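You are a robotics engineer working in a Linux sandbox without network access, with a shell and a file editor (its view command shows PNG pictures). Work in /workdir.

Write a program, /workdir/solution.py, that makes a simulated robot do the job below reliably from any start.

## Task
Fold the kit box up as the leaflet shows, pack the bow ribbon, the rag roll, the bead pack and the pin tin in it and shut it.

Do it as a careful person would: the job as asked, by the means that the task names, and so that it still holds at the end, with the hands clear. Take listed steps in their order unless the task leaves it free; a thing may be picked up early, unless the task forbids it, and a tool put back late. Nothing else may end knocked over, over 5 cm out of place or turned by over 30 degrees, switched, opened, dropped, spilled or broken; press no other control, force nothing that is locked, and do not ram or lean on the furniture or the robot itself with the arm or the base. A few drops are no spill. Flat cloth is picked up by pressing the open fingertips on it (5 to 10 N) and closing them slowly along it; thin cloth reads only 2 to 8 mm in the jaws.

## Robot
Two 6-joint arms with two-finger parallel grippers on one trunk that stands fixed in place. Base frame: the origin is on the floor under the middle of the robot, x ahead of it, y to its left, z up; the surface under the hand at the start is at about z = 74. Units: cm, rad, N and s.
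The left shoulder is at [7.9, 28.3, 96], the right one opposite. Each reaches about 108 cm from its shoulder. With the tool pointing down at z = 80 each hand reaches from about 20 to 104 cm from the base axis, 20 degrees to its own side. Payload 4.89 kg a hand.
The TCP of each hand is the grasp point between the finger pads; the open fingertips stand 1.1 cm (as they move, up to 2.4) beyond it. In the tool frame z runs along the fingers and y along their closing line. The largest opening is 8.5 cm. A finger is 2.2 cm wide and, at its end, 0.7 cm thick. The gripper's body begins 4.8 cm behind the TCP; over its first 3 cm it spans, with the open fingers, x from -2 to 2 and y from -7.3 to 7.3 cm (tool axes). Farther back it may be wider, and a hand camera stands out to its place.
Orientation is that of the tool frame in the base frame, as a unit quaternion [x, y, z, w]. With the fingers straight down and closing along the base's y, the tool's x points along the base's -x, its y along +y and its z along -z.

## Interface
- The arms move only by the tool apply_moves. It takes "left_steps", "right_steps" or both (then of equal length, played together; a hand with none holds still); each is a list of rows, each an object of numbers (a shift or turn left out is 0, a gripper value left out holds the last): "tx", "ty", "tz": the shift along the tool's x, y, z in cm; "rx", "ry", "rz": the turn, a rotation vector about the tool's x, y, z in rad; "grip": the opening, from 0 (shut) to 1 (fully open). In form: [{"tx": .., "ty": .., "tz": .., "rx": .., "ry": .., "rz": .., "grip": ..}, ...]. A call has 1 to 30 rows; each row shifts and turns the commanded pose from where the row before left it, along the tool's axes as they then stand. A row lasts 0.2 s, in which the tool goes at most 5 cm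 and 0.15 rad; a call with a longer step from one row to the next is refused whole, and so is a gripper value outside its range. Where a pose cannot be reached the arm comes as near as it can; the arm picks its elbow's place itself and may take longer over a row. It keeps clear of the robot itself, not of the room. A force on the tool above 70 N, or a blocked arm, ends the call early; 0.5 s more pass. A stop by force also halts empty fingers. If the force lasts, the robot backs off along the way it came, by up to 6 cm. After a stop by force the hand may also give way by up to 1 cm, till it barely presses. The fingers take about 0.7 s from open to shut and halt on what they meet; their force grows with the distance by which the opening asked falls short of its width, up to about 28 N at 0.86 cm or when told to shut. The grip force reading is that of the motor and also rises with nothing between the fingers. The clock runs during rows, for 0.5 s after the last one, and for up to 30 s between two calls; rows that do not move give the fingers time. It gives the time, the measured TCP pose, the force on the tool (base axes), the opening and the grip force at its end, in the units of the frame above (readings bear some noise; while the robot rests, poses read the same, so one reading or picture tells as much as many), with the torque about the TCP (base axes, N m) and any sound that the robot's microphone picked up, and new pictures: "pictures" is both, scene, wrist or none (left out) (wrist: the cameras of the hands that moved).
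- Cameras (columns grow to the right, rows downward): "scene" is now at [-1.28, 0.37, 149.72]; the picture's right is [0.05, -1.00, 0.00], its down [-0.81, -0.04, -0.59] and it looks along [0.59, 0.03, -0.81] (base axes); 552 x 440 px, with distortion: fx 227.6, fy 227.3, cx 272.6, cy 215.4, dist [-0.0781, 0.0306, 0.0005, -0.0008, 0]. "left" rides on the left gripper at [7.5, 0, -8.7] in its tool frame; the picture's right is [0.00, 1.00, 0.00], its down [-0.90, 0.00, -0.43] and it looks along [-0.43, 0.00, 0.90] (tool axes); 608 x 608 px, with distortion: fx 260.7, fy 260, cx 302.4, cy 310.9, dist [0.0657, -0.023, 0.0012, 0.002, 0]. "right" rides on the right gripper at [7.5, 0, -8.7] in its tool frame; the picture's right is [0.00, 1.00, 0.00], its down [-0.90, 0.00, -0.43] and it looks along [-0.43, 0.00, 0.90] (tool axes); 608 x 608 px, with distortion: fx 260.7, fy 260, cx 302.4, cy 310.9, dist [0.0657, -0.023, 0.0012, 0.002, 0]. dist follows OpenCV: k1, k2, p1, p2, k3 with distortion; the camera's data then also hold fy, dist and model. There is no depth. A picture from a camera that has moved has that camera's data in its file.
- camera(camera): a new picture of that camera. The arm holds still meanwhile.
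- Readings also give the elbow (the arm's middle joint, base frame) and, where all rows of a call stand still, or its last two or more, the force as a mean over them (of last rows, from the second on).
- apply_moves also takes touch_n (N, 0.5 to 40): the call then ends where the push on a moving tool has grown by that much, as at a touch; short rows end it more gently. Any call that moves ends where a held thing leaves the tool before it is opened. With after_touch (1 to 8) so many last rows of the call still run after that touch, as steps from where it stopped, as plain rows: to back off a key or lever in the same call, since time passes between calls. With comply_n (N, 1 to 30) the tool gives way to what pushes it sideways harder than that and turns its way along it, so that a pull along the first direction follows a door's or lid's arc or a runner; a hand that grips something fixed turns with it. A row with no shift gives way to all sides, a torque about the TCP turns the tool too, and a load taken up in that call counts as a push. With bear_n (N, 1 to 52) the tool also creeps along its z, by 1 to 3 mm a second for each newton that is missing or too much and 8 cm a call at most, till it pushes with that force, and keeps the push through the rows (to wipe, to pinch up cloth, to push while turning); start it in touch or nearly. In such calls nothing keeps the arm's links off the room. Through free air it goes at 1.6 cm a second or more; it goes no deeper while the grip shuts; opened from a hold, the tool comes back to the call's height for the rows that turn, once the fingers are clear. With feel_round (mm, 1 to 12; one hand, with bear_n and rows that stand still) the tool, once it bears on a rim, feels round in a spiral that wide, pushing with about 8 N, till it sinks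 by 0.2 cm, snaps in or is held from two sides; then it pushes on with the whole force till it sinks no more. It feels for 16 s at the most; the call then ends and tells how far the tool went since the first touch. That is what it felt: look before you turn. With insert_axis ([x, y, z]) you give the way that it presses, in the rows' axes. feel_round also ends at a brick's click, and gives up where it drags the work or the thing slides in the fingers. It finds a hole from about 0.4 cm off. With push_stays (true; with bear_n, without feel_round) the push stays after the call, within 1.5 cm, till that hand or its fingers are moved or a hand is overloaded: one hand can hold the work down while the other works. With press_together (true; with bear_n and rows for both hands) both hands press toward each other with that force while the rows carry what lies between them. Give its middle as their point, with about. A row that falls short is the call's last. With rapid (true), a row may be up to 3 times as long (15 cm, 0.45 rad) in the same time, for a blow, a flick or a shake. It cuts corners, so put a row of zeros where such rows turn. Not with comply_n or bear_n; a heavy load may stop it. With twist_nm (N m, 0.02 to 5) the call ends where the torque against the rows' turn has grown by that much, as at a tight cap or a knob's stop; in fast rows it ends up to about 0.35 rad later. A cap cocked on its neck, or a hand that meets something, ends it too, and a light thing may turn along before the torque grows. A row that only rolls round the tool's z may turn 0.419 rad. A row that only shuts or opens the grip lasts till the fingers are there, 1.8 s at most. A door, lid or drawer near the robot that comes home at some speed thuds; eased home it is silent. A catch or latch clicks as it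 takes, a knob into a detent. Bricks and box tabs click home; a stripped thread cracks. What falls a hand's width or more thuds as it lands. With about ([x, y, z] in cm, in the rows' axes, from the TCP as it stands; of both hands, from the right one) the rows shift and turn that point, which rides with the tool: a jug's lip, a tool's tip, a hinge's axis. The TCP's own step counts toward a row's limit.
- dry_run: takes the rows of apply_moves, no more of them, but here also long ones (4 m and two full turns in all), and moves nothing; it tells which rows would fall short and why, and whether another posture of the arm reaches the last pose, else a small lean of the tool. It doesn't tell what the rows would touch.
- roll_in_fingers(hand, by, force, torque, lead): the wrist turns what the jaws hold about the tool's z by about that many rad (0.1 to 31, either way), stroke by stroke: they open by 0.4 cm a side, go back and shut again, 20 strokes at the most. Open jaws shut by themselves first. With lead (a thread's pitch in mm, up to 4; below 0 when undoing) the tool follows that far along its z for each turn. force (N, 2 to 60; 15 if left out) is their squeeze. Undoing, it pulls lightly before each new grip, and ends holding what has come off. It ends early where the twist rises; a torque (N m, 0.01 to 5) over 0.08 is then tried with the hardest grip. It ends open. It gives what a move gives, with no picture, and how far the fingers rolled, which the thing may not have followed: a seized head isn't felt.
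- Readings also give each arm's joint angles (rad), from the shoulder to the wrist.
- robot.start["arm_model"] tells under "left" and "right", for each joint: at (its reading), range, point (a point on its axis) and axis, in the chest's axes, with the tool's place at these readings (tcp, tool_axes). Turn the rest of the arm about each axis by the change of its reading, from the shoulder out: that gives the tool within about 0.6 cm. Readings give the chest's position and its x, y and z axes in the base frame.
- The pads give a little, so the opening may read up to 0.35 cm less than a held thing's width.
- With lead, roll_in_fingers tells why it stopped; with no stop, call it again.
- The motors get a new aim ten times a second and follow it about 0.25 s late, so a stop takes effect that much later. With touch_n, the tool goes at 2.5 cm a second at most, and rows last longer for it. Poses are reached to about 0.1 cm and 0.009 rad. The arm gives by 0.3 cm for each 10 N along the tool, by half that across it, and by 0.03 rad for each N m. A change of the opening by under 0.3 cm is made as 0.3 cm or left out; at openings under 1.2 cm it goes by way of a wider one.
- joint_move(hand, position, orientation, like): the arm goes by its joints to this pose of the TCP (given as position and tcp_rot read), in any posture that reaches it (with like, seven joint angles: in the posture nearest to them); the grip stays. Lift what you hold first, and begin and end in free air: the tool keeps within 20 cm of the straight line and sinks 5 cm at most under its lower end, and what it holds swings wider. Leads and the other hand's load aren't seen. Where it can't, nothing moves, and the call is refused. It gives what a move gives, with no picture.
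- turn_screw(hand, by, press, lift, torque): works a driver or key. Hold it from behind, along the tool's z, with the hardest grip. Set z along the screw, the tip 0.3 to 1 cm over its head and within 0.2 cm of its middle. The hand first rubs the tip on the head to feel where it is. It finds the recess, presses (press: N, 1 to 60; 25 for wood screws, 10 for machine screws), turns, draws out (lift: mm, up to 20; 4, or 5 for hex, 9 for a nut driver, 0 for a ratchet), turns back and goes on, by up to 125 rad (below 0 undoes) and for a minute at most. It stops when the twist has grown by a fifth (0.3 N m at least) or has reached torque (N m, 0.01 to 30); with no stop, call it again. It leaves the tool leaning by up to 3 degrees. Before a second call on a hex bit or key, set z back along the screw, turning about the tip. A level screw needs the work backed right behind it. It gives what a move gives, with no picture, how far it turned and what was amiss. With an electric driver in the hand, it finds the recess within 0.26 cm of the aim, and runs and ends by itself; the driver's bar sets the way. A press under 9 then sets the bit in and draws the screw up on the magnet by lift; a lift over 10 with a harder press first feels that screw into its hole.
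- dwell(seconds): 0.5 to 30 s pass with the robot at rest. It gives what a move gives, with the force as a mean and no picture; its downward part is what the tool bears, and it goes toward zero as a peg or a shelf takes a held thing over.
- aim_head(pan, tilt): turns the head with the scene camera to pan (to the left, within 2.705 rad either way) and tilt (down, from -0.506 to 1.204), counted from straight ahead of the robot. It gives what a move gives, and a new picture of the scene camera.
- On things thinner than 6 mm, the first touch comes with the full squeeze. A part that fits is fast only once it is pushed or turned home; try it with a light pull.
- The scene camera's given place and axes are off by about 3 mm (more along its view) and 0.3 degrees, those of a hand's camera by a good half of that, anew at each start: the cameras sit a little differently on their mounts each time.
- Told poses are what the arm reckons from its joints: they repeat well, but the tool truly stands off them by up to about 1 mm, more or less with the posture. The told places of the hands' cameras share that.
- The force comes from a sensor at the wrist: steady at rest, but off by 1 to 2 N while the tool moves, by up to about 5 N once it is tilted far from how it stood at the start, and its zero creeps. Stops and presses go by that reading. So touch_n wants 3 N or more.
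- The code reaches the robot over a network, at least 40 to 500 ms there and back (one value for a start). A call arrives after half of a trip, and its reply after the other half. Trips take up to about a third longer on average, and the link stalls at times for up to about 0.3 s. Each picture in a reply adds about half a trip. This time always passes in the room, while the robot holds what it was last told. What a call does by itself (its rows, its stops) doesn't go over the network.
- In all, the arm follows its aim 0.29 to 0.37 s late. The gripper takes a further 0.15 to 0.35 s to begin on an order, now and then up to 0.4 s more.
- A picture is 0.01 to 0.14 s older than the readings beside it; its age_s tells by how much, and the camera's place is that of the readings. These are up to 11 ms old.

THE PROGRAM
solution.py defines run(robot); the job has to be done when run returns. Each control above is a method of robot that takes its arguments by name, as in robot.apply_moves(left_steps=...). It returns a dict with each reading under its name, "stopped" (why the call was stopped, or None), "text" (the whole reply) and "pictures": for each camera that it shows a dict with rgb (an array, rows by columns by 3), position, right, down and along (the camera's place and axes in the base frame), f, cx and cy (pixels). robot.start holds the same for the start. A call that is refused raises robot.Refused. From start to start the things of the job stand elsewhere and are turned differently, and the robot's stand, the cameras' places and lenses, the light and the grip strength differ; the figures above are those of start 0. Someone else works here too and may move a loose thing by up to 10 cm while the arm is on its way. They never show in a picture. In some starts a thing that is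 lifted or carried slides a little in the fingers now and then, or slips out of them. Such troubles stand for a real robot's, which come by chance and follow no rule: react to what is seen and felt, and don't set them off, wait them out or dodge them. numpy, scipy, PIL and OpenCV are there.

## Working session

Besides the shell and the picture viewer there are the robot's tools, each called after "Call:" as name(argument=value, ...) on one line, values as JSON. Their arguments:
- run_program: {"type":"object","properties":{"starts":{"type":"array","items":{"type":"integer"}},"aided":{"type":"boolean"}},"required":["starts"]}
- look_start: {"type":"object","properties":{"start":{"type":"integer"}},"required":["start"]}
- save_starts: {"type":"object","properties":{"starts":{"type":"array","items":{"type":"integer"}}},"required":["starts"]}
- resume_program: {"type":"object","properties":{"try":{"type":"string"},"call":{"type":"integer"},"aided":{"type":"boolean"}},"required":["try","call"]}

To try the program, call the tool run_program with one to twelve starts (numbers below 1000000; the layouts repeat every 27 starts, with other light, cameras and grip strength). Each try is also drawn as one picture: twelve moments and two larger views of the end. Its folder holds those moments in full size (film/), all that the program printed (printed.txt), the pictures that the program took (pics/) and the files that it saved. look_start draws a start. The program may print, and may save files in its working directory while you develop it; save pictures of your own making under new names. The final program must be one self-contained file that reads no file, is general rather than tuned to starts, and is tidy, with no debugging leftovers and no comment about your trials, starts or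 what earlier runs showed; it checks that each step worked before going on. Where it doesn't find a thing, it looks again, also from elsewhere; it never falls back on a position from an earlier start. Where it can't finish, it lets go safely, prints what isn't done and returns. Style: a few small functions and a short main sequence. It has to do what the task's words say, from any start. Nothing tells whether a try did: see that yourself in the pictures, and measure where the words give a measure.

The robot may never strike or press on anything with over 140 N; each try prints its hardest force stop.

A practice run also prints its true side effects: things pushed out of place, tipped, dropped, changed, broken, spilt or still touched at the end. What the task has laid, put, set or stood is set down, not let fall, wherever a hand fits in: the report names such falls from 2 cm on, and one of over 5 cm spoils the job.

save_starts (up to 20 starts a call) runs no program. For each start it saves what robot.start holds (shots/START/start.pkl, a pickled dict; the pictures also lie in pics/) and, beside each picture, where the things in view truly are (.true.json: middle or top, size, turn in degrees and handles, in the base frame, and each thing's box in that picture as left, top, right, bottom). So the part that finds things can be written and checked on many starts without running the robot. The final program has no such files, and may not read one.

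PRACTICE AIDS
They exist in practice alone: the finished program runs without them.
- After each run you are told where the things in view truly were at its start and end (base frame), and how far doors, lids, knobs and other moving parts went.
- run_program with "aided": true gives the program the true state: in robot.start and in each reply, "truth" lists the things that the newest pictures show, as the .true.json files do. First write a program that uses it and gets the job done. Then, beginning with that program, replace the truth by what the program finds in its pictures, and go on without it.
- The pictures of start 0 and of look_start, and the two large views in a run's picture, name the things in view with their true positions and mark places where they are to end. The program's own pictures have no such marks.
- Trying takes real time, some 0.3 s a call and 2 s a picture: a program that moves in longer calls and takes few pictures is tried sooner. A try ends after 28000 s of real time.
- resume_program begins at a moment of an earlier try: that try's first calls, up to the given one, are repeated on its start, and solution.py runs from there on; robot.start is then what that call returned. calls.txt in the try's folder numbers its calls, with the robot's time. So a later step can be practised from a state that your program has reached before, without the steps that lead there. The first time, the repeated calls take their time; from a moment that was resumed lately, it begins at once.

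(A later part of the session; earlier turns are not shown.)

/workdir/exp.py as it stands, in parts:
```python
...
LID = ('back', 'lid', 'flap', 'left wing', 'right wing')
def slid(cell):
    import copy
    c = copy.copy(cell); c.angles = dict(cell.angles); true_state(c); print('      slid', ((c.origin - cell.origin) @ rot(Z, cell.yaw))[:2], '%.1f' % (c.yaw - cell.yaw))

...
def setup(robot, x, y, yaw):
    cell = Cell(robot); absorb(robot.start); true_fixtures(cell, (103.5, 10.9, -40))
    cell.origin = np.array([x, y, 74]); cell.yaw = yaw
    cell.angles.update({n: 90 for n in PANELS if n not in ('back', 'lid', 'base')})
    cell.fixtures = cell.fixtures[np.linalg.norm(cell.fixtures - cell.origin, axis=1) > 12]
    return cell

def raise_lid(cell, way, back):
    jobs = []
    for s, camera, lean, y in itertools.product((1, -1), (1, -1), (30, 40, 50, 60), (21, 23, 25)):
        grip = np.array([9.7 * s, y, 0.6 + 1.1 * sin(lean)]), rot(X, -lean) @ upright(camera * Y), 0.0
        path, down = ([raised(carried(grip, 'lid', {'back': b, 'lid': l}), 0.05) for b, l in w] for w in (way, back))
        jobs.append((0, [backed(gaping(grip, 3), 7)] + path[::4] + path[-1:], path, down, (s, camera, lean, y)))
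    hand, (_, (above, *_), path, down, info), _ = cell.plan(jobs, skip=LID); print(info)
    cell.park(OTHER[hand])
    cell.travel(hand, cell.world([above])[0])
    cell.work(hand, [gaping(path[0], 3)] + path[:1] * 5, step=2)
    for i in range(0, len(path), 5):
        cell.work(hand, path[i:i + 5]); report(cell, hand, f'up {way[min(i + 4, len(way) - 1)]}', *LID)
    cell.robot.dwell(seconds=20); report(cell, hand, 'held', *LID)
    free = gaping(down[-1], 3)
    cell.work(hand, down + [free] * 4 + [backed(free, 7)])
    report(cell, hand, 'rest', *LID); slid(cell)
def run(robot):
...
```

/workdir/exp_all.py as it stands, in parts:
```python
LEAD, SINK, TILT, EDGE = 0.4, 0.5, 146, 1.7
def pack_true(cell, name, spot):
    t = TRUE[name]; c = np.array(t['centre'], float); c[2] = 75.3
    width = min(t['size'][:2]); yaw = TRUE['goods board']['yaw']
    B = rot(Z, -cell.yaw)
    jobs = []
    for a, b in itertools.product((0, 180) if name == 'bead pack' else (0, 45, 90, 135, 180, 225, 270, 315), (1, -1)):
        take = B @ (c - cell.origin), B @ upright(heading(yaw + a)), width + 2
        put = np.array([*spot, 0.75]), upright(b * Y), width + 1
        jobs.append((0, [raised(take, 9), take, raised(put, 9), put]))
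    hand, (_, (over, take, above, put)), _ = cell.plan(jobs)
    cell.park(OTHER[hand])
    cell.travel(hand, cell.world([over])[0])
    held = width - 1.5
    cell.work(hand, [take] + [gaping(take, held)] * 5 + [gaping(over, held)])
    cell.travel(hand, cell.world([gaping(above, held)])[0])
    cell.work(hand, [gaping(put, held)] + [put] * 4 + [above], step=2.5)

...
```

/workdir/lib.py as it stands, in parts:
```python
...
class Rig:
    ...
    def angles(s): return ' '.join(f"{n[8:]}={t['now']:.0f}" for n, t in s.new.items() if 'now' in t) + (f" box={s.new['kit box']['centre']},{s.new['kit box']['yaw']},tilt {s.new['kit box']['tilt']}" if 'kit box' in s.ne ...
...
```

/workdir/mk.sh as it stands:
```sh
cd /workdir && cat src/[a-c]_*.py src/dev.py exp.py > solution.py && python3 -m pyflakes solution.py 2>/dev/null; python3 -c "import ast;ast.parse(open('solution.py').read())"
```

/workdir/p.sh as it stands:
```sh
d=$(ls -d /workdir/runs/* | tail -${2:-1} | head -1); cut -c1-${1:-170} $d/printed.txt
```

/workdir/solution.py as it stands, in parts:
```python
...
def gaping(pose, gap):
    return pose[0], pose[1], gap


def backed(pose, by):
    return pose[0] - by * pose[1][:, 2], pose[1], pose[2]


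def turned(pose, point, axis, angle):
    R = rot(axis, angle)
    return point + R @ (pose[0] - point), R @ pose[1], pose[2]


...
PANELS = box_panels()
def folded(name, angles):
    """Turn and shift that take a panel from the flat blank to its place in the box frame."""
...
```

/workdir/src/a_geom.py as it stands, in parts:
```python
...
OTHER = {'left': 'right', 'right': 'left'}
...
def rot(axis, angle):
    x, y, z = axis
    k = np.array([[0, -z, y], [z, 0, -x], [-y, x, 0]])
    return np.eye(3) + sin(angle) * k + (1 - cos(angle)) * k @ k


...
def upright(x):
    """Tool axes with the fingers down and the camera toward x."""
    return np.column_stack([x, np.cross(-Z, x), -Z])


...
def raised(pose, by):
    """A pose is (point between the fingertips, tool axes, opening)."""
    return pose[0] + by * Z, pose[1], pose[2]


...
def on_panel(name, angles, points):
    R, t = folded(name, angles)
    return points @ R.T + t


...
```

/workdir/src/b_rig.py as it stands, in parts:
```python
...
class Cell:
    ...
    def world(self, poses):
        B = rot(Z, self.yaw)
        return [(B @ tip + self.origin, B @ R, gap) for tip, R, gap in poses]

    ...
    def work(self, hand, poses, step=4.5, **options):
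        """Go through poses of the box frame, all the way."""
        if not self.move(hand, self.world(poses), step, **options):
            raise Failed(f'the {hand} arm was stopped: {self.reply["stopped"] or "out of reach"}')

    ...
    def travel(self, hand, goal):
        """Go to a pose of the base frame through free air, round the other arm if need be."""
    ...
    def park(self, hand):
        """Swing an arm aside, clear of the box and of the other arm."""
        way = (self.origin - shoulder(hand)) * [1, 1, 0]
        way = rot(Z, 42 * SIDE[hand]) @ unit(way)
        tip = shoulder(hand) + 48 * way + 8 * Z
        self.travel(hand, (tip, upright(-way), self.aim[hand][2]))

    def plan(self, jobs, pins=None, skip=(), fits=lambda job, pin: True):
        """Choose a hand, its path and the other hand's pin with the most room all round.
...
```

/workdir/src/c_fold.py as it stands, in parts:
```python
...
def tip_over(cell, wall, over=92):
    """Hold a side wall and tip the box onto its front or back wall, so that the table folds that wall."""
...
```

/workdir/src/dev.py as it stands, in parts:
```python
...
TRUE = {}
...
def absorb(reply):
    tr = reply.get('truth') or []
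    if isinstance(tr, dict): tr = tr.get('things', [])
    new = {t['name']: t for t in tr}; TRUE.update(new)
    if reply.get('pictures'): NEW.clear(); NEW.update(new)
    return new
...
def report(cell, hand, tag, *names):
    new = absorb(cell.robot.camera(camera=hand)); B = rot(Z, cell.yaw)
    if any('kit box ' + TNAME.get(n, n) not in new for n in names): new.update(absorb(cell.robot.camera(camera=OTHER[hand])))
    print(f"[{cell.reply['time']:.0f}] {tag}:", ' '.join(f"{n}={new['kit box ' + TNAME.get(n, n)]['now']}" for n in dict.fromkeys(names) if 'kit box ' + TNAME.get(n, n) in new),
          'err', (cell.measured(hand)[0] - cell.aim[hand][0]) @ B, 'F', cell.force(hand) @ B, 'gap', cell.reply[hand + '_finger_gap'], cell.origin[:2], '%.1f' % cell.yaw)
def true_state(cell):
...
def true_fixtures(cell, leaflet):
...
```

Call:
resume_program(try="063_start14", call=270, aided=true)

```text
start 14: the program ran to its end; ended at 918 s after 21 calls; force stops 0; side effects: none; picture: runs/064_start14/film.png
truly, at the start (base frame, cm): kit box middle [69.3, -9.6, 74.1], turned -134.0 degrees; bow ribbon middle [44.9, 9.8, 76.1], turned -54.0 degrees; kit box inside top [69.4, -9.7, 74.3], turned -134.0 degrees; rag roll middle [51.8, 14.8, 76.2], turned -54.0 degrees; bead pack middle [58.5, 19.6, 76.1], turned -54.0 degrees; pin tin middle [65.2, 24.4, 76.0], turned -54.0 degrees; kit box right front ear middle [52.0, -10.7, 74.1], turned to -0.0 degrees (shut 90.0, open 0.0); kit box right side middle [60.4, -18.8, 74.1], turned to -0.0 degrees (shut 90.0, open 0.0); kit box front wall middle [60.8, -1.4, 74.1], turned to -0.0 degrees (shut 90.0, open 0.0); kit box wall top middle [58.6, 0.7, 74.1], turned to -0.0 degrees (shut 90.0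, open 0.0); kit box right back ear middle [68.9, -26.9, 74.1], turned to 0.0 degrees (shut 90.0, open 0.0); goods board middle [55.1, 17.1, 74.4], turned -54.0 degrees; kit box inner wall middle [56.5, 2.7, 74.1], turned to -0.0 degrees (shut 90.0, open 0.0); kit box back wall middle [77.8, -17.8, 74.1], turned to -0.0 degrees (shut 90.0, open 0.0); kit box left front ear middle [69.7, 7.8, 74.1], turned to -0.0 degrees (shut 90.0, open 0.0); kit box left side middle [78.2, -0.3, 74.1], turned to 0.0 degrees (shut 90.0, open 0.0)
truly, at the end (base frame, cm): kit box middle [63.6, -5.0, 74.2], turned -132.0 degrees; bow ribbon middle [64.2, -10.3, 75.6], turned 138.0 degrees; kit box inside top [63.7, -5.1, 74.3], turned -132.0 degrees; rag roll middle [58.8, -5.5, 75.6], turned 138.0 degrees; bead pack middle [68.8, -4.9, 75.5], turned -42.0 degrees; pin tin middle [63.4, 0.0, 75.4], turned -42.0 degrees; kit box right lid wing middle [72.0, -25.8, 81.4], turned to 89.6 degrees (shut 90.0, open 0.0); kit box right back ear middle [65.1, -16.2, 76.9], turned to 93.5 degrees (shut 90.0, open 0.0); kit box lid flap middle [83.2, -22.9, 86.6], turned to 92.4 degrees (shut 90.0, open 0.0); kit box lid middle [79.3, -19.3, 79.5], turned to 38.7 degrees (shut 90.0, open 0.0); kit box right side middle [56.7, -12.6, 76.8], turned to 89.1 degrees (shut 90.0, open 0.0); kit box back wall middle [72.3, -13.0, 74.2], turned to -0.3 degrees (shut 90.0, open 0.0); kit box left lid wing middle [85.0, -11.5, 81.4], turned to 91.4 degrees (shut 90.0, open 0.0); kit box left back ear middle [74.8, -5.4, 76.9], turned to 93.9 degrees (shut 90.0, open 0.0); kit box wall top middle [57.0, 0.9, 79.5], turned to 87.9 degrees (shut 90.0, open 0.0); kit box inner wall middle [57.3, 0.7,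 76.9], turned to 91.3 degrees (shut 90.0, open 0.0)
truly, parts that move: kit box right front ear turns from 90 (shut) to 0 (open) degrees: -0 at the start, -0 to -0 on the way, -0 at the end; kit box right side turns from 90 (shut) to 0 (open) degrees: -0 at the start, -0 to 89.2 on the way, 89.1 at the end; kit box front wall turns from 90 (shut) to 0 (open) degrees: -0 at the start, -0 to 89.5 on the way, 89.5 at the end; kit box wall top turns from 90 (shut) to 0 (open) degrees: -0 at the start, -0 to 89.2 on the way, 87.9 at the end; kit box right back ear turns from 90 (shut) to 0 (open) degrees: 0 at the start, 0 to 95.6 on the way, 93.5 at the end; kit box inner wall turns from 90 (shut) to 0 (open) degrees: -0 at the start, -0 to 91.3 on the way, 91.3 at the end; kit box back wall turns from 90 (shut) to 0 (open) degrees: -0 at the start, -0.3 to 14.1 on the way, -0.3 at the end; kit box left front ear turns from 90 (shut) to 0 (open) degrees: -0 at the start, -0 to -0 on the way, -0 at the end
   plan right room 0.9
(1, 1, 50, 21)
[875] up [9.66 7.59]: back=8.1 lid=8.5 flap=92.4 left wing=91.4 right wing=90.1 err [ 0.04  0.1  -0.14] F [-0.81  2.24 -1.5 ] gap 0.29 [65.42 -6.72] -132.1
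[878] up [21.72 17.07]: back=14.1 lid=22.6 flap=92.4 left wing=91.4 right wing=89.9 err [ 0.07  0.07 -0.05] F [-0.85  1.39 -0.6 ] gap 0.29 [65.42 -6.72] -132.1
[880] up [33.79 26.55]: back=14.0 lid=42.1 flap=92.4 left wing=91.4 right wing=89.8 err [ 0.02  0.07 -0.09] F [-0.17  0.93 -0.2 ] gap 0.29 [65.42 -6.72] -132.1
[883] up [45.86 36.03]: back=13.1 lid=62.2 flap=92.4 left wing=91.4 right wing=89.1 err [ 0.01  0.03 -0.06] F [ 0.24  0.62 -0.3 ] gap 0.33 [65.42 -6.72] -132.1
[886] up [57.93 45.52]: back=12.0 lid=83.3 flap=92.4 left wing=91.4 right wing=88.3 err [ 0.05  0.09 -0.11] F [ 1.13 -0.06  0.2 ] gap 0.29 [65.42 -6.72] -132.1
[889] up [70. 55.]: back=11.6 lid=92.5 flap=92.4 left wing=91.4 right wing=88.4 err [ 0.08  0.14 -0.06] F [1.68 2.32 1.7 ] gap 0.33 [65.42 -6.72] -132.1
[889] held: back=11.5 lid=92.5 flap=92.4 left wing=91.4 right wing=88.4 err [ 0.08  0.14 -0.06] F [1.68 2.32 1.7 ] gap 0.33 [65.42 -6.72] -132.1
[916] rest: back=-0.3 lid=38.7 flap=92.4 left wing=91.4 right wing=89.6 err [ 0.1   0.06 -0.1 ] F [ 0.5   0.05 -0.5 ] gap 2.99 [65.42 -6.72] -132.1
      slid [-0.05 -2.5 ] -0.2
```

```bash
cd /workdir && awk '$2>762 && $2<782' runs/063_start14/calls.txt; python3 - <<'E'
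s=open('exp_all.py').read()
a=s.index('def pack_true'); b=s.index('def run')
open('exp_pack.py','w').write(s[a:b]+'''
def pack_all(cell):
    fix = lambda: true_fixtures(cell, (103.5, 10.9, -40))
    for name, spot in zip(('bow ribbon', 'rag roll', 'bead pack', 'pin tin'), ((3.6, 3), (-3.6, 3), (3.6, -3.5), (-3.6, -3.5))):
        t = TRUE.pop(name); fix(); TRUE[name] = t
        cell.fixtures = cell.fixtures[cell.fixtures[:, 2] > 75.1]
        pack_true(cell, name, spot); TRUE.pop(name)
''')
E
cat exp_lid0.py exp_pack.py - > exp.py <<'E'
def run(robot):
    cell = setup(robot, 65.42, -6.72, -132.1)
    cell.park('right'); cell.park('left'); absorb(robot.camera(camera='scene')); true_fixtures(cell, (103.5, 10.9, -40))
    tip_over(cell, 'back')
    cell.park('right'); cell.park('left'); absorb(robot.camera(camera='scene')); true_state(cell); print(cell.origin, cell.yaw, cell.angles)
    pack_all(cell)
    cell.park('right'); cell.park('left'); absorb(robot.camera(camera='scene')); true_state(cell); print(cell.origin, cell.yaw, cell.angles)
E
sh mk.sh
```

```text
242 763.8 s apply_moves
243 764.3 s camera
244 771.4 s apply_moves
245 772.7 s apply_moves
246 773.1 s camera
247 774.8 s apply_moves
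248 781.8 s apply_moves
```

Call:
resume_program(try="063_start14", call=243, aided=true)

```text
start 14: the program ran to its end; ended at 920 s after 47 calls; force stops 0; side effects: none; picture: runs/065_start14/film.png
truly, at the start (base frame, cm): kit box middle [69.3, -9.6, 74.1], turned -134.0 degrees; bow ribbon middle [44.9, 9.8, 76.1], turned -54.0 degrees; kit box inside top [69.4, -9.7, 74.3], turned -134.0 degrees; rag roll middle [51.8, 14.8, 76.2], turned -54.0 degrees; bead pack middle [58.5, 19.6, 76.1], turned -54.0 degrees; pin tin middle [65.2, 24.4, 76.0], turned -54.0 degrees; kit box right front ear middle [52.0, -10.7, 74.1], turned to -0.0 degrees (shut 90.0, open 0.0); kit box right side middle [60.4, -18.8, 74.1], turned to -0.0 degrees (shut 90.0, open 0.0); kit box front wall middle [60.8, -1.4, 74.1], turned to -0.0 degrees (shut 90.0, open 0.0); kit box wall top middle [58.6, 0.7, 74.1], turned to -0.0 degrees (shut 90.0, open 0.0); kit box right back ear middle [68.9, -26.9, 74.1], turned to 0.0 degrees (shut 90.0, open 0.0); goods board middle [55.1, 17.1, 74.4], turned -54.0 degrees; kit box inner wall middle [56.5, 2.7, 74.1], turned to -0.0 degrees (shut 90.0, open 0.0); kit box back wall middle [77.8, -17.8, 74.1], turned to -0.0 degrees (shut 90.0, open 0.0); kit box left front ear middle [69.7, 7.8, 74.1], turned to -0.0 degrees (shut 90.0, open 0.0); kit box left side middle [78.2, -0.3, 74.1], turned to 0.0 degrees (shut 90.0, open 0.0)
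truly, at the end (base frame, cm): kit box middle [65.3, -6.7, 74.1], turned -132.0 degrees; bow ribbon middle [65.1, -11.6, 75.5], turned 138.0 degrees; kit box inside top [65.5, -6.8, 74.3], turned -132.0 degrees; rag roll middle [69.9, -6.2, 75.6], turned -43.0 degrees; bead pack middle [60.4, -7.3, 75.5], turned 138.0 degrees; pin tin middle [65.0, -1.8, 75.4], turned -42.0 degrees; kit box right lid wing middle [73.6, -27.3, 83.8], turned to 90.6 degrees (shut 90.0, open 0.0); goods board middle [55.1, 17.1, 74.4], turned -54.0 degrees
truly, parts that move: kit box right front ear turns from 90 (shut) to 0 (open) degrees: -0 at the start, -0 to -0 on the way, -0 at the end; kit box right side turns from 90 (shut) to 0 (open) degrees: -0 at the start, -0 to 89.9 on the way, 89.9 at the end; kit box front wall turns from 90 (shut) to 0 (open) degrees: -0 at the start, -0 to 89.5 on the way, 89.5 at the end; kit box wall top turns from 90 (shut) to 0 (open) degrees: -0 at the start, -0 to 89.2 on the way, 88 at the end; kit box right back ear turns from 90 (shut) to 0 (open) degrees: 0 at the start, 0 to 91.9 on the way, 91.8 at the end; kit box inner wall turns from 90 (shut) to 0 (open) degrees: -0 at the start, -0 to -0 on the way, -0 at the end; kit box back wall turns from 90 (shut) to 0 (open) degrees: -0 at the start, -0.1 to 88.6 on the way, 34.1 at the end; kit box left front ear turns from 90 (shut) to 0 (open) degrees: -0 at the start, -0 to -0 on the way, -0 at the end
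   plan right room 0.4
      joints [29.07 28.71 31.11 28.58 23.   16.7  10.14] things [6.53 0.64 6.5  9.12 7.34 4.83 0.37] [13 13 13  0  4  4 15] table [11.36  5.41  7.07  7.87  7.74  6.68  4.8 ]
('right side', -1, 35, 5.0)
[786] tipped 18: back=15.1 err [-0.03  0.06  0.12] F [-0.51 -0.19  2.5 ] gap 0.29 [65.42 -6.72] -132.1
[789] tipped 37: back=31.4 err [0.05 0.02 0.07] F [-0.62 -0.96  2.5 ] gap 0.29 [65.42 -6.72] -132.1
[792] tipped 55: back=50.2 err [ 0.01 -0.    0.07] F [-1.54  0.36  1.9 ] gap 0.33 [65.42 -6.72] -132.1
[795] tipped 74: back=69.4 err [ 0.04 -0.01  0.08] F [-1.18  0.41  2.  ] gap 0.29 [65.42 -6.72] -132.1
[798] tipped 92: back=88.6 err [0.04 0.   0.07] F [-1.76  2.99  2.2 ] gap 0.29 [65.42 -6.72] -132.1
[828]    rest: back=34.1 err [ 0.05 -0.13 -0.02] F [ 0.42 -0.02 -0.4 ] gap 2.99 [65.42 -6.72] -132.1
   few truths 2
[65.34 -6.72 74.  ] -132.28564697481295 {'base': 0.0, 'front': 89.5, 'top': 88.0, 'inner': 90, 'back': 34.1, 'lid': -1.0, 'flap': 92.2, 'left side': 89.1, 'left wing': 91.4, 'left front ear': 90, 'left back ear': 92.5, 'right side': 89.9, 'right wing': 90.6, 'right front ear': 90, 'right back ear': 91.8}
   plan left room 0.8
   plan left room 0.9
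   plan left room 1.1
   plan left room 1.0
   few truths 2
[65.34 -6.72 74.  ] -132.28564697481295 {'base': 0.0, 'front': 89.5, 'top': 88.0, 'inner': 90, 'back': 34.1, 'lid': -1.0, 'flap': 92.2, 'left side': 89.1, 'left wing': 91.4, 'left front ear': 90, 'left back ear': 92.5, 'right side': 89.9, 'right wing': 90.6, 'right front ear': 90, 'right back ear': 91.8}
```

```bash
cd /workdir && tail -1 runs/065*/calls.txt
```

```text
290 919.5 s camera
```

```bash
cd /workdir && python3 - <<'E'
s=open('exp_lid0.py').read()
s=s.replace("print(info)","print(info)").replace("    cell.robot.dwell(seconds=20); report(cell, hand, 'held', *LID)\n","    cell.robot.dwell(seconds=20)\n")
s=s.replace("report(cell, hand, 'rest', *LID); slid(cell)","report(cell, hand, 'rest', *LID); true_state(cell)")
s+='''
def shut_lid(cell, along=14.5):
    b0, l0 = cell.angles['back'], cell.angles['lid']
    total = np.linspace(b0 + l0, 180, 35)
    backs = np.interp(total, [b0 + l0, 130, 150, 165, 172, 180], [b0, 69, 79, 84, 87, 90])
    jobs = []
    for camera, lean in itertools.product((1, -1), (-15, 0, 15)):
        R = rot(X, -lean) @ upright(camera * Y)
        path = [(on_panel('lid', {'back': b, 'lid': a - b}, np.array([0, 14.45 + along, 0])) + 1.1 * min(1, (180 - a) / 10) * rot(X, -lean) @ Y, R, 7.0) for a, b in zip(total, backs)]
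        first = path[0][0] + 2.5 * Y, R, 7.0
        jobs.append((abs(lean) / 15, [raised(first, 6), first] + path[::6], path))
    hand, (_, (above, first, *_), path), _ = cell.plan(jobs, skip=LID)
    cell.park(OTHER[hand])
    cell.travel(hand, cell.world([above])[0])
    cell.work(hand, [first])
    for i, j in ((0, 10), (10, 18), (18, 24), (24, 28), (28, 30), (30, 32), (32, 35)):
        cell.work(hand, path[i:j]); report(cell, hand, f'push {backs[j - 1]:.0f} {total[j - 1] - backs[j - 1]:.0f}', *LID); slid(cell)
    cell.work(hand, [raised(path[-1], -0.7)] * 3); report(cell, hand, 'press', *LID)
    cell.work(hand, [raised(path[-1], 8)], step=1); report(cell, hand, 'free', *LID)
    cell.robot.dwell(seconds=10); report(cell, hand, 'free', *LID)
'''
open('exp_lid0.py','w').write(s)
E
cat exp_lid0.py - > exp.py <<'E'
def run(robot):
    cell = setup(robot, 65.34, -6.72, -132.3)
    cell.angles.update(back=34.1, lid=-1)
    raise_lid(cell, np.linspace((34.1, -1), (18, 88), 25), np.linspace((18, 88), (40, 45), 12))
    shut_lid(cell)
    absorb(robot.camera(camera='scene'))
E
sh mk.sh
```

```text
(no output)
```

Call:
resume_program(try="065_start14", call=290, aided=true)

```text
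start 14: the program ran to its end; ended at 1033 s after 53 calls; force stops 0; side effects: none; picture: runs/066_start14/film.png
truly, at the start (base frame, cm): kit box middle [69.3, -9.6, 74.1], turned -134.0 degrees; bow ribbon middle [44.9, 9.8, 76.1], turned -54.0 degrees; kit box inside top [69.4, -9.7, 74.3], turned -134.0 degrees; rag roll middle [51.8, 14.8, 76.2], turned -54.0 degrees; bead pack middle [58.5, 19.6, 76.1], turned -54.0 degrees; pin tin middle [65.2, 24.4, 76.0], turned -54.0 degrees; kit box right front ear middle [52.0, -10.7, 74.1], turned to -0.0 degrees (shut 90.0, open 0.0); kit box right side middle [60.4, -18.8, 74.1], turned to -0.0 degrees (shut 90.0, open 0.0); kit box front wall middle [60.8, -1.4, 74.1], turned to -0.0 degrees (shut 90.0, open 0.0); kit box wall top middle [58.6, 0.7, 74.1], turned to -0.0 degrees (shut 90.0, open 0.0); kit box right back ear middle [68.9, -26.9, 74.1], turned to 0.0 degrees (shut 90.0, open 0.0); goods board middle [55.1, 17.1, 74.4], turned -54.0 degrees; kit box inner wall middle [56.5, 2.7, 74.1], turned to -0.0 degrees (shut 90.0, open 0.0); kit box back wall middle [77.8, -17.8, 74.1], turned to -0.0 degrees (shut 90.0, open 0.0); kit box left front ear middle [69.7, 7.8, 74.1], turned to -0.0 degrees (shut 90.0, open 0.0); kit box left side middle [78.2, -0.3, 74.1], turned to 0.0 degrees (shut 90.0, open 0.0)
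truly, at the end (base frame, cm): kit box middle [64.5, -6.1, 74.1], turned -128.0 degrees; bow ribbon middle [64.4, -10.8, 75.5], turned 140.0 degrees; kit box inside top [64.6, -6.2, 74.3], turned -128.0 degrees; rag roll middle [68.9, -5.0, 75.6], turned -39.0 degrees; bead pack middle [59.4, -6.9, 75.5], turned 142.0 degrees; pin tin middle [63.9, -0.8, 75.4], turned -39.0 degrees; kit box wall top middle [57.5, -0.6, 79.5], turned to 77.6 degrees (shut 90.0, open 0.0); kit box inner wall middle [57.8, -0.9, 77.0], turned to 101.5 degrees (shut 90.0, open 0.0); kit box front wall middle [57.2, -0.4, 76.8], turned to 89.6 degrees (shut 90.0, open 0.0); kit box lid flap middle [70.7, -10.9, 92.4], turned to 92.9 degrees (shut 90.0, open 0.0); kit box right side middle [58.2, -14.1, 76.8], turned to 88.5 degrees (shut 90.0, open 0.0); kit box left side middle [70.8, 2.0, 76.8], turned to 88.5 degrees (shut 90.0, open 0.0); kit box lid middle [73.9, -13.5, 84.7], turned to 80.2 degrees (shut 90.0, open 0.0); kit box right lid wing middle [66.3, -19.8, 84.5], turned to 90.8 degrees (shut 90.0, open 0.0); kit box left lid wing middle [78.2, -4.6, 84.5], turned to 91.7 degrees (shut 90.0, open 0.0); kit box right back ear middle [66.3, -16.9, 76.9], turned to 103.7 degrees (shut 90.0, open 0.0)
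truly, parts that move: kit box right front ear turns from 90 (shut) to 0 (open) degrees: -0 at the start, -0 to 90.1 on the way, 89.9 at the end; kit box right side turns from 90 (shut) to 0 (open) degrees: -0 at the start, -0 to 89.9 on the way, 88.5 at the end; kit box front wall turns from 90 (shut) to 0 (open) degrees: -0 at the start, -0 to 89.6 on the way, 89.6 at the end; kit box wall top turns from 90 (shut) to 0 (open) degrees: -0 at the start, -0 to 88 on the way, 77.6 at the end; kit box right back ear turns from 90 (shut) to 0 (open) degrees: 0 at the start, 0 to 172 on the way, 103.7 at the end; kit box inner wall turns from 90 (shut) to 0 (open) degrees: -0 at the start, -0 to 101.5 on the way, 101.5 at the end; kit box back wall turns from 90 (shut) to 0 (open) degrees: -0 at the start, -0.2 to 88.6 on the way, 10.8 at the end; kit box left front ear turns from 90 (shut) to 0 (open) degrees: -0 at the start, -0 to -0 on the way, -0 at the end
1 50.92]: back=21.7 lid=81.9 flap=122.1 left wing=91.4 right wing=89.8 err [ 0.05 -0.21  0.07] F [-0.55  0.31  4.  ] gap 0.0 [65.34 -6.72] -132.3
[946] up [21.35 69.46]: back=6.8 lid=110.2 flap=123.5 left wing=103.0 right wing=103.4 err [ 0.08 -0.2   0.12] F [-0.19  0.5   5.2 ] gap 0.0 [65.34 -6.72] -132.3
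[949] up [18. 88.]: back=22.9 lid=121.7 flap=111.0 left wing=102.8 right wing=102.9 err [ 0.13 -0.11 -0.07] F [ 1.9  -0.16  2.1 ] gap 0.0 [65.34 -6.72] -132.3
[976] rest: back=31.8 lid=85.3 flap=93.0 left wing=99.3 right wing=98.9 err [ 0.13 -0.12 -0.03] F [1.74 0.77 1.5 ] gap 2.99 [65.34 -6.72] -132.3
   plan right room 5.6
   ! right stopped in row 5 (right hand): the held thing left the tool; the commanded pose is now the measured one
[988] push 71 63: lid=105.0 flap=93.0 left wing=99.7 right wing=99.5 err [-0.01  0.01  0.08] F [-0.01  0.64  1.8 ] gap 7.0 [64.02 -6.3 ] -129.6
      slid [-0.55 -0.66] 1.7
[992] push 78 70: lid=115.6 flap=92.9 left wing=98.2 right wing=97.8 err [-0.01  0.01  0.06] F [-0.24  0.45  1.1 ] gap 7.0 [64.02 -6.3 ] -129.6
      slid [-0.53 -0.76] 2.2
[996] push 82 77: lid=123.1 flap=92.7 left wing=100.3 right wing=101.6 err [0.01 0.01 0.1 ] F [0.22 0.05 2.4 ] gap 7.0 [64.02 -6.3 ] -129.6
      slid [-0.56 -0.78] 2.2
[999] push 85 82: lid=126.0 flap=92.7 left wing=107.1 right wing=107.1 err [-0.11 -0.03  0.46] F [-0.82 -1.2   8.2 ] gap 7.15 [64.02 -6.3 ] -129.6
      slid [-0.57 -0.84] 2.2
[1003] push 86 84: lid=126.9 flap=92.7 left wing=115.8 right wing=115.8 err [-0.09 -0.05  0.53] F [ 1.44 -2.05 10.7 ] gap 7.13 [64.02 -6.3 ] -129.6
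      slid [-0.54 -0.87] 2.3
[1006] push 88 87: lid=126.3 flap=92.6 left wing=119.0 right wing=119.0 err [-0.22  0.32  1.02] F [-0.41  5.51 18.6 ] gap 7.28 [64.02 -6.3 ] -129.6
      slid [-0.56 -1.01] 2.4
   ! right stopped in row 3 (right hand): the held thing left the tool; the commanded pose is now the measured one
[1011] push 90 90: lid=99.8 flap=92.9 left wing=102.2 right wing=101.6 err [ 0.01 -0.    0.03] F [-0.45  0.54 -0.3 ] gap 7.04 [64.02 -6.3 ] -129.6
      slid [-0.39 -1.09] 2.3
[1014] press: lid=101.9 flap=92.9 left wing=101.9 right wing=101.2 err [-0.02 -0.02  0.06] F [-1.15  0.61  1.  ] gap 7.0 [64.02 -6.3 ] -129.6
[1018] free: lid=80.2 flap=92.9 left wing=91.7 right wing=90.8 err [0.03 0.   0.05] F [-0.55  0.19 -0.6 ] gap 7.04 [64.02 -6.3 ] -129.6
[1018] free: lid=80.2 flap=92.9 left wing=91.7 right wing=90.8 err [0.03 0.   0.05] F [-0.55  0.19 -0.6 ] gap 7.04 [64.02 -6.3 ] -129.6
```

```bash
cd /workdir && sh p.sh 170 | head -8; ls runs/066*/pics/*right.png | tail -22 | xargs -n1 basename | tr '\n' ' '
```

```text
   plan right room 2.9
(1, 1, 30, 25)
[938] up [31.42 13.83]: back=60.6 lid=3.9 flap=119.9 left wing=91.4 right wing=90.6 err [ 0.06 -0.12  0.08] F [-0.47  2.    2.6 ] gap 0.0 [65.34 -6.72] -132.3
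[940] up [28.06 32.38]: back=38.7 lid=47.3 flap=124.2 left wing=91.4 right wing=89.9 err [ 0.02 -0.17  0.16] F [-0.82  2.09  5.9 ] gap 0.0 [65.34 -6.72] -132.3
[943] up [24.71 50.92]: back=21.7 lid=81.9 flap=122.1 left wing=91.4 right wing=89.8 err [ 0.05 -0.21  0.07] F [-0.55  0.31  4.  ] gap 0.0 [65.34 -6.72] -132.3
[946] up [21.35 69.46]: back=6.8 lid=110.2 flap=123.5 left wing=103.0 right wing=103.4 err [ 0.08 -0.2   0.12] F [-0.19  0.5   5.2 ] gap 0.0 [65.34 -6.72] -132.3
[949] up [18. 88.]: back=22.9 lid=121.7 flap=111.0 left wing=102.8 right wing=102.9 err [ 0.13 -0.11 -0.07] F [ 1.9  -0.16  2.1 ] gap 0.0 [65.34 -6.72] -132.3
[976] rest: back=31.8 lid=85.3 flap=93.0 left wing=99.3 right wing=98.9 err [ 0.13 -0.12 -0.03] F [1.74 0.77 1.5 ] gap 2.99 [65.34 -6.72] -132.3
346_right.png 348_right.png 350_right.png 352_right.png 354_right.png 358_right.png 364_right.png 367_right.png 370_right.png 373_right.png 376_right.png 379_right.png 383_right.png 386_right.png 389_right.png 393_right.png 
```

View /workdir/runs/066_start14/film.png

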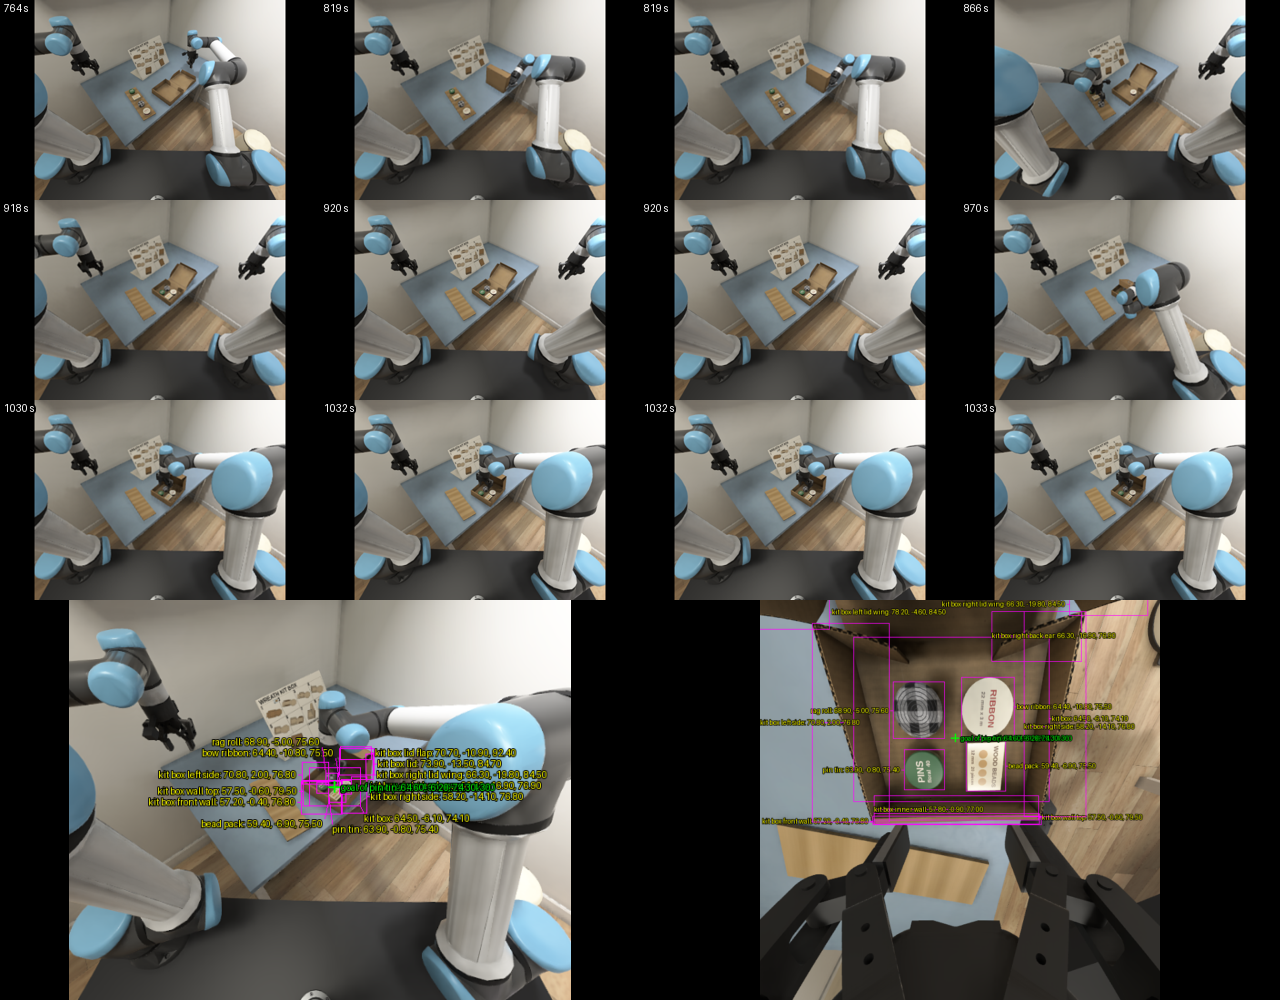

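```bash
cd /workdir && sed -i 's/jobs.append((0, \[backed(gaping(grip, 3), 7)\] + path/jobs.append((0, [backed(gaping(path[0], 3), 7)] + path/' exp_lid0.py && cat exp_lid0.py - > exp.py <<'E'
def run(robot):
    cell = setup(robot, 65.34, -6.72, -132.3)
    cell.angles.update(back=34.1, lid=-1)
    raise_lid(cell, np.linspace((34.1, -1), (18, 88), 25), np.linspace((18, 88), (40, 45), 12))
    shut_lid(cell)
    absorb(robot.camera(camera='scene'))
E
sh mk.sh
```

```text
(no output)
```

Call:
resume_program(try="065_start14", call=290, aided=true)

```text
start 14: the program ran to its end; ended at 1018 s after 40 calls; force stops 0; side effects: kit board was pushed out of place; kit lid is still touched; picture: runs/067_start14/film.png
truly, at the start (base frame, cm): kit box middle [69.3, -9.6, 74.1], turned -134.0 degrees; bow ribbon middle [44.9, 9.8, 76.1], turned -54.0 degrees; kit box inside top [69.4, -9.7, 74.3], turned -134.0 degrees; rag roll middle [51.8, 14.8, 76.2], turned -54.0 degrees; bead pack middle [58.5, 19.6, 76.1], turned -54.0 degrees; pin tin middle [65.2, 24.4, 76.0], turned -54.0 degrees; kit box right front ear middle [52.0, -10.7, 74.1], turned to -0.0 degrees (shut 90.0, open 0.0); kit box right side middle [60.4, -18.8, 74.1], turned to -0.0 degrees (shut 90.0, open 0.0); kit box front wall middle [60.8, -1.4, 74.1], turned to -0.0 degrees (shut 90.0, open 0.0); kit box wall top middle [58.6, 0.7, 74.1], turned to -0.0 degrees (shut 90.0, open 0.0); kit box right back ear middle [68.9, -26.9, 74.1], turned to 0.0 degrees (shut 90.0, open 0.0); goods board middle [55.1, 17.1, 74.4], turned -54.0 degrees; kit box inner wall middle [56.5, 2.7, 74.1], turned to -0.0 degrees (shut 90.0, open 0.0); kit box back wall middle [77.8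, -17.8, 74.1], turned to -0.0 degrees (shut 90.0, open 0.0); kit box left front ear middle [69.7, 7.8, 74.1], turned to -0.0 degrees (shut 90.0, open 0.0); kit box left side middle [78.2, -0.3, 74.1], turned to 0.0 degrees (shut 90.0, open 0.0)
truly, at the end (base frame, cm): kit box middle [52.4, 7.2, 74.1], turned -144.0 degrees; bow ribbon middle [51.2, 2.4, 75.5], turned 125.0 degrees; kit box inside top [52.5, 7.1, 74.3], turned -144.0 degrees; rag roll middle [57.1, 6.7, 75.6], turned -55.0 degrees; bead pack middle [47.4, 7.7, 75.5], turned 125.0 degrees; pin tin middle [53.1, 12.0, 75.4], turned -54.0 degrees; kit box lid middle [58.8, -1.7, 86.5], turned to 55.4 degrees (shut 90.0, open 0.0); kit box lid flap middle [56.5, 1.5, 94.4], turned to 92.2 degrees (shut 90.0, open 0.0); kit box left lid wing middle [65.5, 5.6, 86.4], turned to 90.7 degrees (shut 90.0, open 0.0); kit box right lid wing middle [49.6, -5.7, 86.4], turned to 86.8 degrees (shut 90.0, open 0.0); kit box back wall middle [58.8, -1.7, 76.1], turned to 46.5 degrees (shut 90.0, open 0.0); kit box left back ear middle [63.3, 4.4, 76.8], turned to 94.0 degrees (shut 90.0, open 0.0); kit box right back ear middle [51.6, -4.0, 76.8], turned to 93.7 degrees (shut 90.0, open 0.0); kit box left side middle [60.7, 13.2, 76.8], turned to 89.1 degrees (shut 90.0, open 0.0); kit box right side middle [44.1, 1.3, 76.8], turned to 89.8 degrees (shut 90.0, open 0.0); kit box wall top middle [47.3, 14.4, 79.5], turned to 87.9 degrees (shut 90.0, open 0.0)
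truly, parts that move: kit box right front ear turns from 90 (shut) to 0 (open) degrees: -0 at the start, -0 to -0 on the way, -0 at the end; kit box right side turns from 90 (shut) to 0 (open) degrees: -0 at the start, -0 to 89.9 on the way, 89.8 at the end; kit box front wall turns from 90 (shut) to 0 (open) degrees: -0 at the start, -0 to 89.5 on the way, 89.5 at the end; kit box wall top turns from 90 (shut) to 0 (open) degrees: -0 at the start, -0 to 88 on the way, 87.9 at the end; kit box right back ear turns from 90 (shut) to 0 (open) degrees: 0 at the start, 0 to 98.6 on the way, 93.7 at the end; kit box inner wall turns from 90 (shut) to 0 (open) degrees: -0 at the start, -0 to 91.3 on the way, 91.3 at the end; kit box back wall turns from 90 (shut) to 0 (open) degrees: -0 at the start, -0 to 59.5 on the way, 46.5 at the end; kit box left front ear turns from 90 (shut) to 0 (open) degrees: -0 at the start, -0 to -0 on the way, -0 at the end
.06 32.38]: back=36.5 lid=20.0 flap=92.2 left wing=91.4 right wing=89.5 err [ 0.04 -0.04  0.24] F [0.36 3.03 6.4 ] gap 0.29 [65.34 -6.72] -132.3
[938] up [24.71 50.92]: back=32.2 lid=38.5 flap=92.2 left wing=91.4 right wing=89.4 err [0.1  0.01 0.31] F [1.38 3.83 6.8 ] gap 0.33 [65.34 -6.72] -132.3
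[941] up [21.35 69.46]: back=23.9 lid=62.2 flap=92.2 left wing=91.4 right wing=88.3 err [ 0.11 -0.04  0.2 ] F [1.75 2.68 5.  ] gap 0.29 [65.34 -6.72] -132.3
[944] up [18. 88.]: back=18.0 lid=83.0 flap=92.2 left wing=91.4 right wing=87.8 err [ 0.06 -0.03  0.19] F [1.14 3.06 4.4 ] gap 0.33 [65.34 -6.72] -132.3
[970] rest: back=34.5 lid=43.5 flap=92.2 left wing=91.4 right wing=87.3 err [ 0.14 -0.09 -0.07] F [ 1.15  0.37 -0.3 ] gap 2.99 [65.34 -6.72] -132.3
   plan right room 6.8
[981] push 52 53: back=49.1 lid=56.9 flap=92.2 left wing=91.4 right wing=87.3 err [ 0.11 -0.09  0.  ] F [-0.28  0.85 -0.2 ] gap 7.0 [65.12 -5.88] -134.7
      slid [-0.  0.] -0.0
[984] push 68 61: back=56.9 lid=62.5 flap=92.2 left wing=91.3 right wing=87.3 err [ 0.13 -0.09 -0.01] F [0.08 1.77 0.9 ] gap 7.0 [65.12 -5.88] -134.7
      slid [-0.01 -3.53] 0.1
[987] push 78 70: back=57.7 lid=62.4 flap=92.2 left wing=91.1 right wing=87.2 err [0.05 0.1  0.32] F [-0.9   4.32  6.7 ] gap 7.08 [65.12 -5.88] -134.7
      slid [-0.06 -8.68] -0.5
[990] push 82 77: back=58.7 lid=61.9 flap=92.2 left wing=90.9 right wing=87.0 err [ 0.1  -0.01  0.24] F [-1.19  3.47  5.2 ] gap 7.19 [65.12 -5.88] -134.7
      slid [ -0.07 -12.1 ] -5.6
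[992] push 84 81: back=59.2 lid=61.6 flap=92.2 left wing=90.8 right wing=86.9 err [0.09 0.01 0.23] F [-1.12  3.26  4.2 ] gap 7.24 [65.12 -5.88] -134.7
      slid [  0.06 -13.4 ] -6.6
[995] push 87 84: back=59.5 lid=61.4 flap=92.2 left wing=90.8 right wing=86.9 err [ 0.16 -0.06  0.19] F [-0.76  3.47  3.6 ] gap 7.37 [65.12 -5.88] -134.7
      slid [  0.14 -14.84] -8.1
[998] push 90 90: back=57.5 lid=62.4 flap=92.2 left wing=90.7 right wing=86.8 err [0.14 0.06 0.26] F [0.87 4.52 7.  ] gap 7.04 [65.12 -5.88] -134.7
      slid [  0.02 -17.48] -10.0
[1001] press: back=58.1 lid=61.9 flap=92.2 left wing=90.7 right wing=86.8 err [ 0.18 -0.1   0.11] F [0.64 1.76 1.9 ] gap 7.33 [65.12 -5.88] -134.7
[1005] free: back=46.5 lid=55.4 flap=92.2 left wing=90.7 right wing=86.8 err [ 0.19 -0.11  0.02] F [-0.42  0.85 -0.5 ] gap 7.04 [65.12 -5.88] -134.7
[1005] free: back=46.5 lid=55.4 flap=92.2 left wing=90.7 right wing=86.8 err [ 0.19 -0.11  0.02] F [-0.42  0.85 -0.5 ] gap 7.04 [65.12 -5.88] -134.7
```

```bash
cd /workdir && sh p.sh 170 | head -8
```

```text
   plan right room 2.9
(1, 1, 30, 25)
[933] up [31.42 13.83]: back=35.3 lid=9.0 flap=92.2 left wing=91.4 right wing=90.0 err [ 0.04 -0.08  0.13] F [0.61 0.82 2.2 ] gap 0.29 [65.34 -6.72] -132.3
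[936] up [28.06 32.38]: back=36.5 lid=20.0 flap=92.2 left wing=91.4 right wing=89.5 err [ 0.04 -0.04  0.24] F [0.36 3.03 6.4 ] gap 0.29 [65.34 -6.72] -132.3
[938] up [24.71 50.92]: back=32.2 lid=38.5 flap=92.2 left wing=91.4 right wing=89.4 err [0.1  0.01 0.31] F [1.38 3.83 6.8 ] gap 0.33 [65.34 -6.72] -132.3
[941] up [21.35 69.46]: back=23.9 lid=62.2 flap=92.2 left wing=91.4 right wing=88.3 err [ 0.11 -0.04  0.2 ] F [1.75 2.68 5.  ] gap 0.29 [65.34 -6.72] -132.3
[944] up [18. 88.]: back=18.0 lid=83.0 flap=92.2 left wing=91.4 right wing=87.8 err [ 0.06 -0.03  0.19] F [1.14 3.06 4.4 ] gap 0.33 [65.34 -6.72] -132.3
[970] rest: back=34.5 lid=43.5 flap=92.2 left wing=91.4 right wing=87.3 err [ 0.14 -0.09 -0.07] F [ 1.15  0.37 -0.3 ] gap 2.99 [65.34 -6.72] -132.3
```

```bash
cd /workdir && python3 - <<'E'
s=open('exp_lid0.py').read()
s=s.replace("""    free = gaping(down[-1], 3)
    cell.work(hand, down + [free] * 4 + [backed(free, 7)])""","""    wing = 'right wing' if info[0] > 0 else 'left wing'
    R, t = folded('lid', dict(zip(('back', 'lid'), back[-1])))
    bent = turned(down[-1], R @ PANELS[wing][1] + t, R @ np.cross(PANELS[wing][2], Z), 10)
    free = gaping(bent, 3.5)
    cell.work(hand, down + [bent] + [free] * 4 + [backed(free, 7)])""")
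s=s.replace("    cell.robot.dwell(seconds=20)\n","")
s=s.replace("[b0 + l0, 130, 150, 165, 172, 180], [b0, 69, 79, 84, 87, 90])","[b0 + l0, 125, 140, 165, 172, 180], [b0, 78, 83, 85, 87, 90])\n    alongs = np.interp(total, [b0 + l0, 125, 180], [15.5, 14, 15])")
s=s.replace("np.array([0, 14.45 + along, 0])) + 1.1 * min(1, (180 - a) / 10) * rot(X, -lean) @ Y, R, 7.0) for a, b in zip(total, backs)]","np.array([0, 14.45 + along, 0])) + 1.1 * rot(X, -lean) @ Y, R, 7.0) for a, b, along in zip(total, backs, alongs)]")
s=s.replace("for camera, lean in itertools.product((1, -1), (-15, 0, 15)):\n        R = rot(X, -lean) @ upright(camera * Y)\n        path = [(","for camera, lean in itertools.product((1,), (0,)):\n        leans = np.clip(110 - total, 0, 90)\n        path = [(")
s=s.replace("+ 1.1 * rot(X, -lean) @ Y, R, 7.0) for a, b, along in zip(total, backs, alongs)]","+ 1.1 * rot(X, -lean) @ Y, rot(X, -lean) @ upright(camera * Y), 7.0) for a, b, along, lean in zip(total, backs, alongs, leans)]")
s=s.replace("first = path[0][0] + 2.5 * Y, R, 7.0","first = path[0][0] + 2.5 * Y, path[0][1], 7.0")
s=s.replace("[raised(first, 6), first]","[backed(first, 6), first]")
s=s.replace("((0, 10), (10, 18), (18, 24), (24, 28), (28, 30), (30, 32), (32, 35))","((0, 8), (8, 14), (14, 20), (20, 25), (25, 29), (29, 32), (32, 35))")
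open('exp_lid0.py','w').write(s)
E
cat exp_lid0.py - > exp.py <<'E'
def run(robot):
    cell = setup(robot, 65.34, -6.72, -132.3)
    cell.angles.update(back=34.1, lid=-1)
    raise_lid(cell, np.linspace((34.1, -1), (40, 56), 15), np.linspace((40, 56), (42, 25), 8))
    shut_lid(cell)
    absorb(robot.camera(camera='scene'))
E
sh mk.sh; grep -A16 "^def shut_lid" solution.py
```

```text
def shut_lid(cell, along=14.5):
    b0, l0 = cell.angles['back'], cell.angles['lid']
    total = np.linspace(b0 + l0, 180, 35)
    backs = np.interp(total, [b0 + l0, 125, 140, 165, 172, 180], [b0, 78, 83, 85, 87, 90])
    alongs = np.interp(total, [b0 + l0, 125, 180], [15.5, 14, 15])
    jobs = []
    for camera, lean in itertools.product((1,), (0,)):
        leans = np.clip(110 - total, 0, 90)
        path = [(on_panel('lid', {'back': b, 'lid': a - b}, np.array([0, 14.45 + along, 0])) + 1.1 * rot(X, -lean) @ Y, rot(X, -lean) @ upright(camera * Y), 7.0) for a, b, along, lean in zip(total, backs, alongs, leans)]
        first = path[0][0] + 2.5 * Y, path[0][1], 7.0
        jobs.append((abs(lean) / 15, [backed(first, 6), first] + path[::6], path))
    hand, (_, (above, first, *_), path), _ = cell.plan(jobs, skip=LID)
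    cell.park(OTHER[hand])
    cell.travel(hand, cell.world([above])[0])
    cell.work(hand, [first])
    for i, j in ((0, 8), (8, 14), (14, 20), (20, 25), (25, 29), (29, 32), (32, 35)):
        cell.work(hand, path[i:j]); report(cell, hand, f'push {backs[j - 1]:.0f} {total[j - 1] - backs[j - 1]:.0f}', *LID); slid(cell)
```

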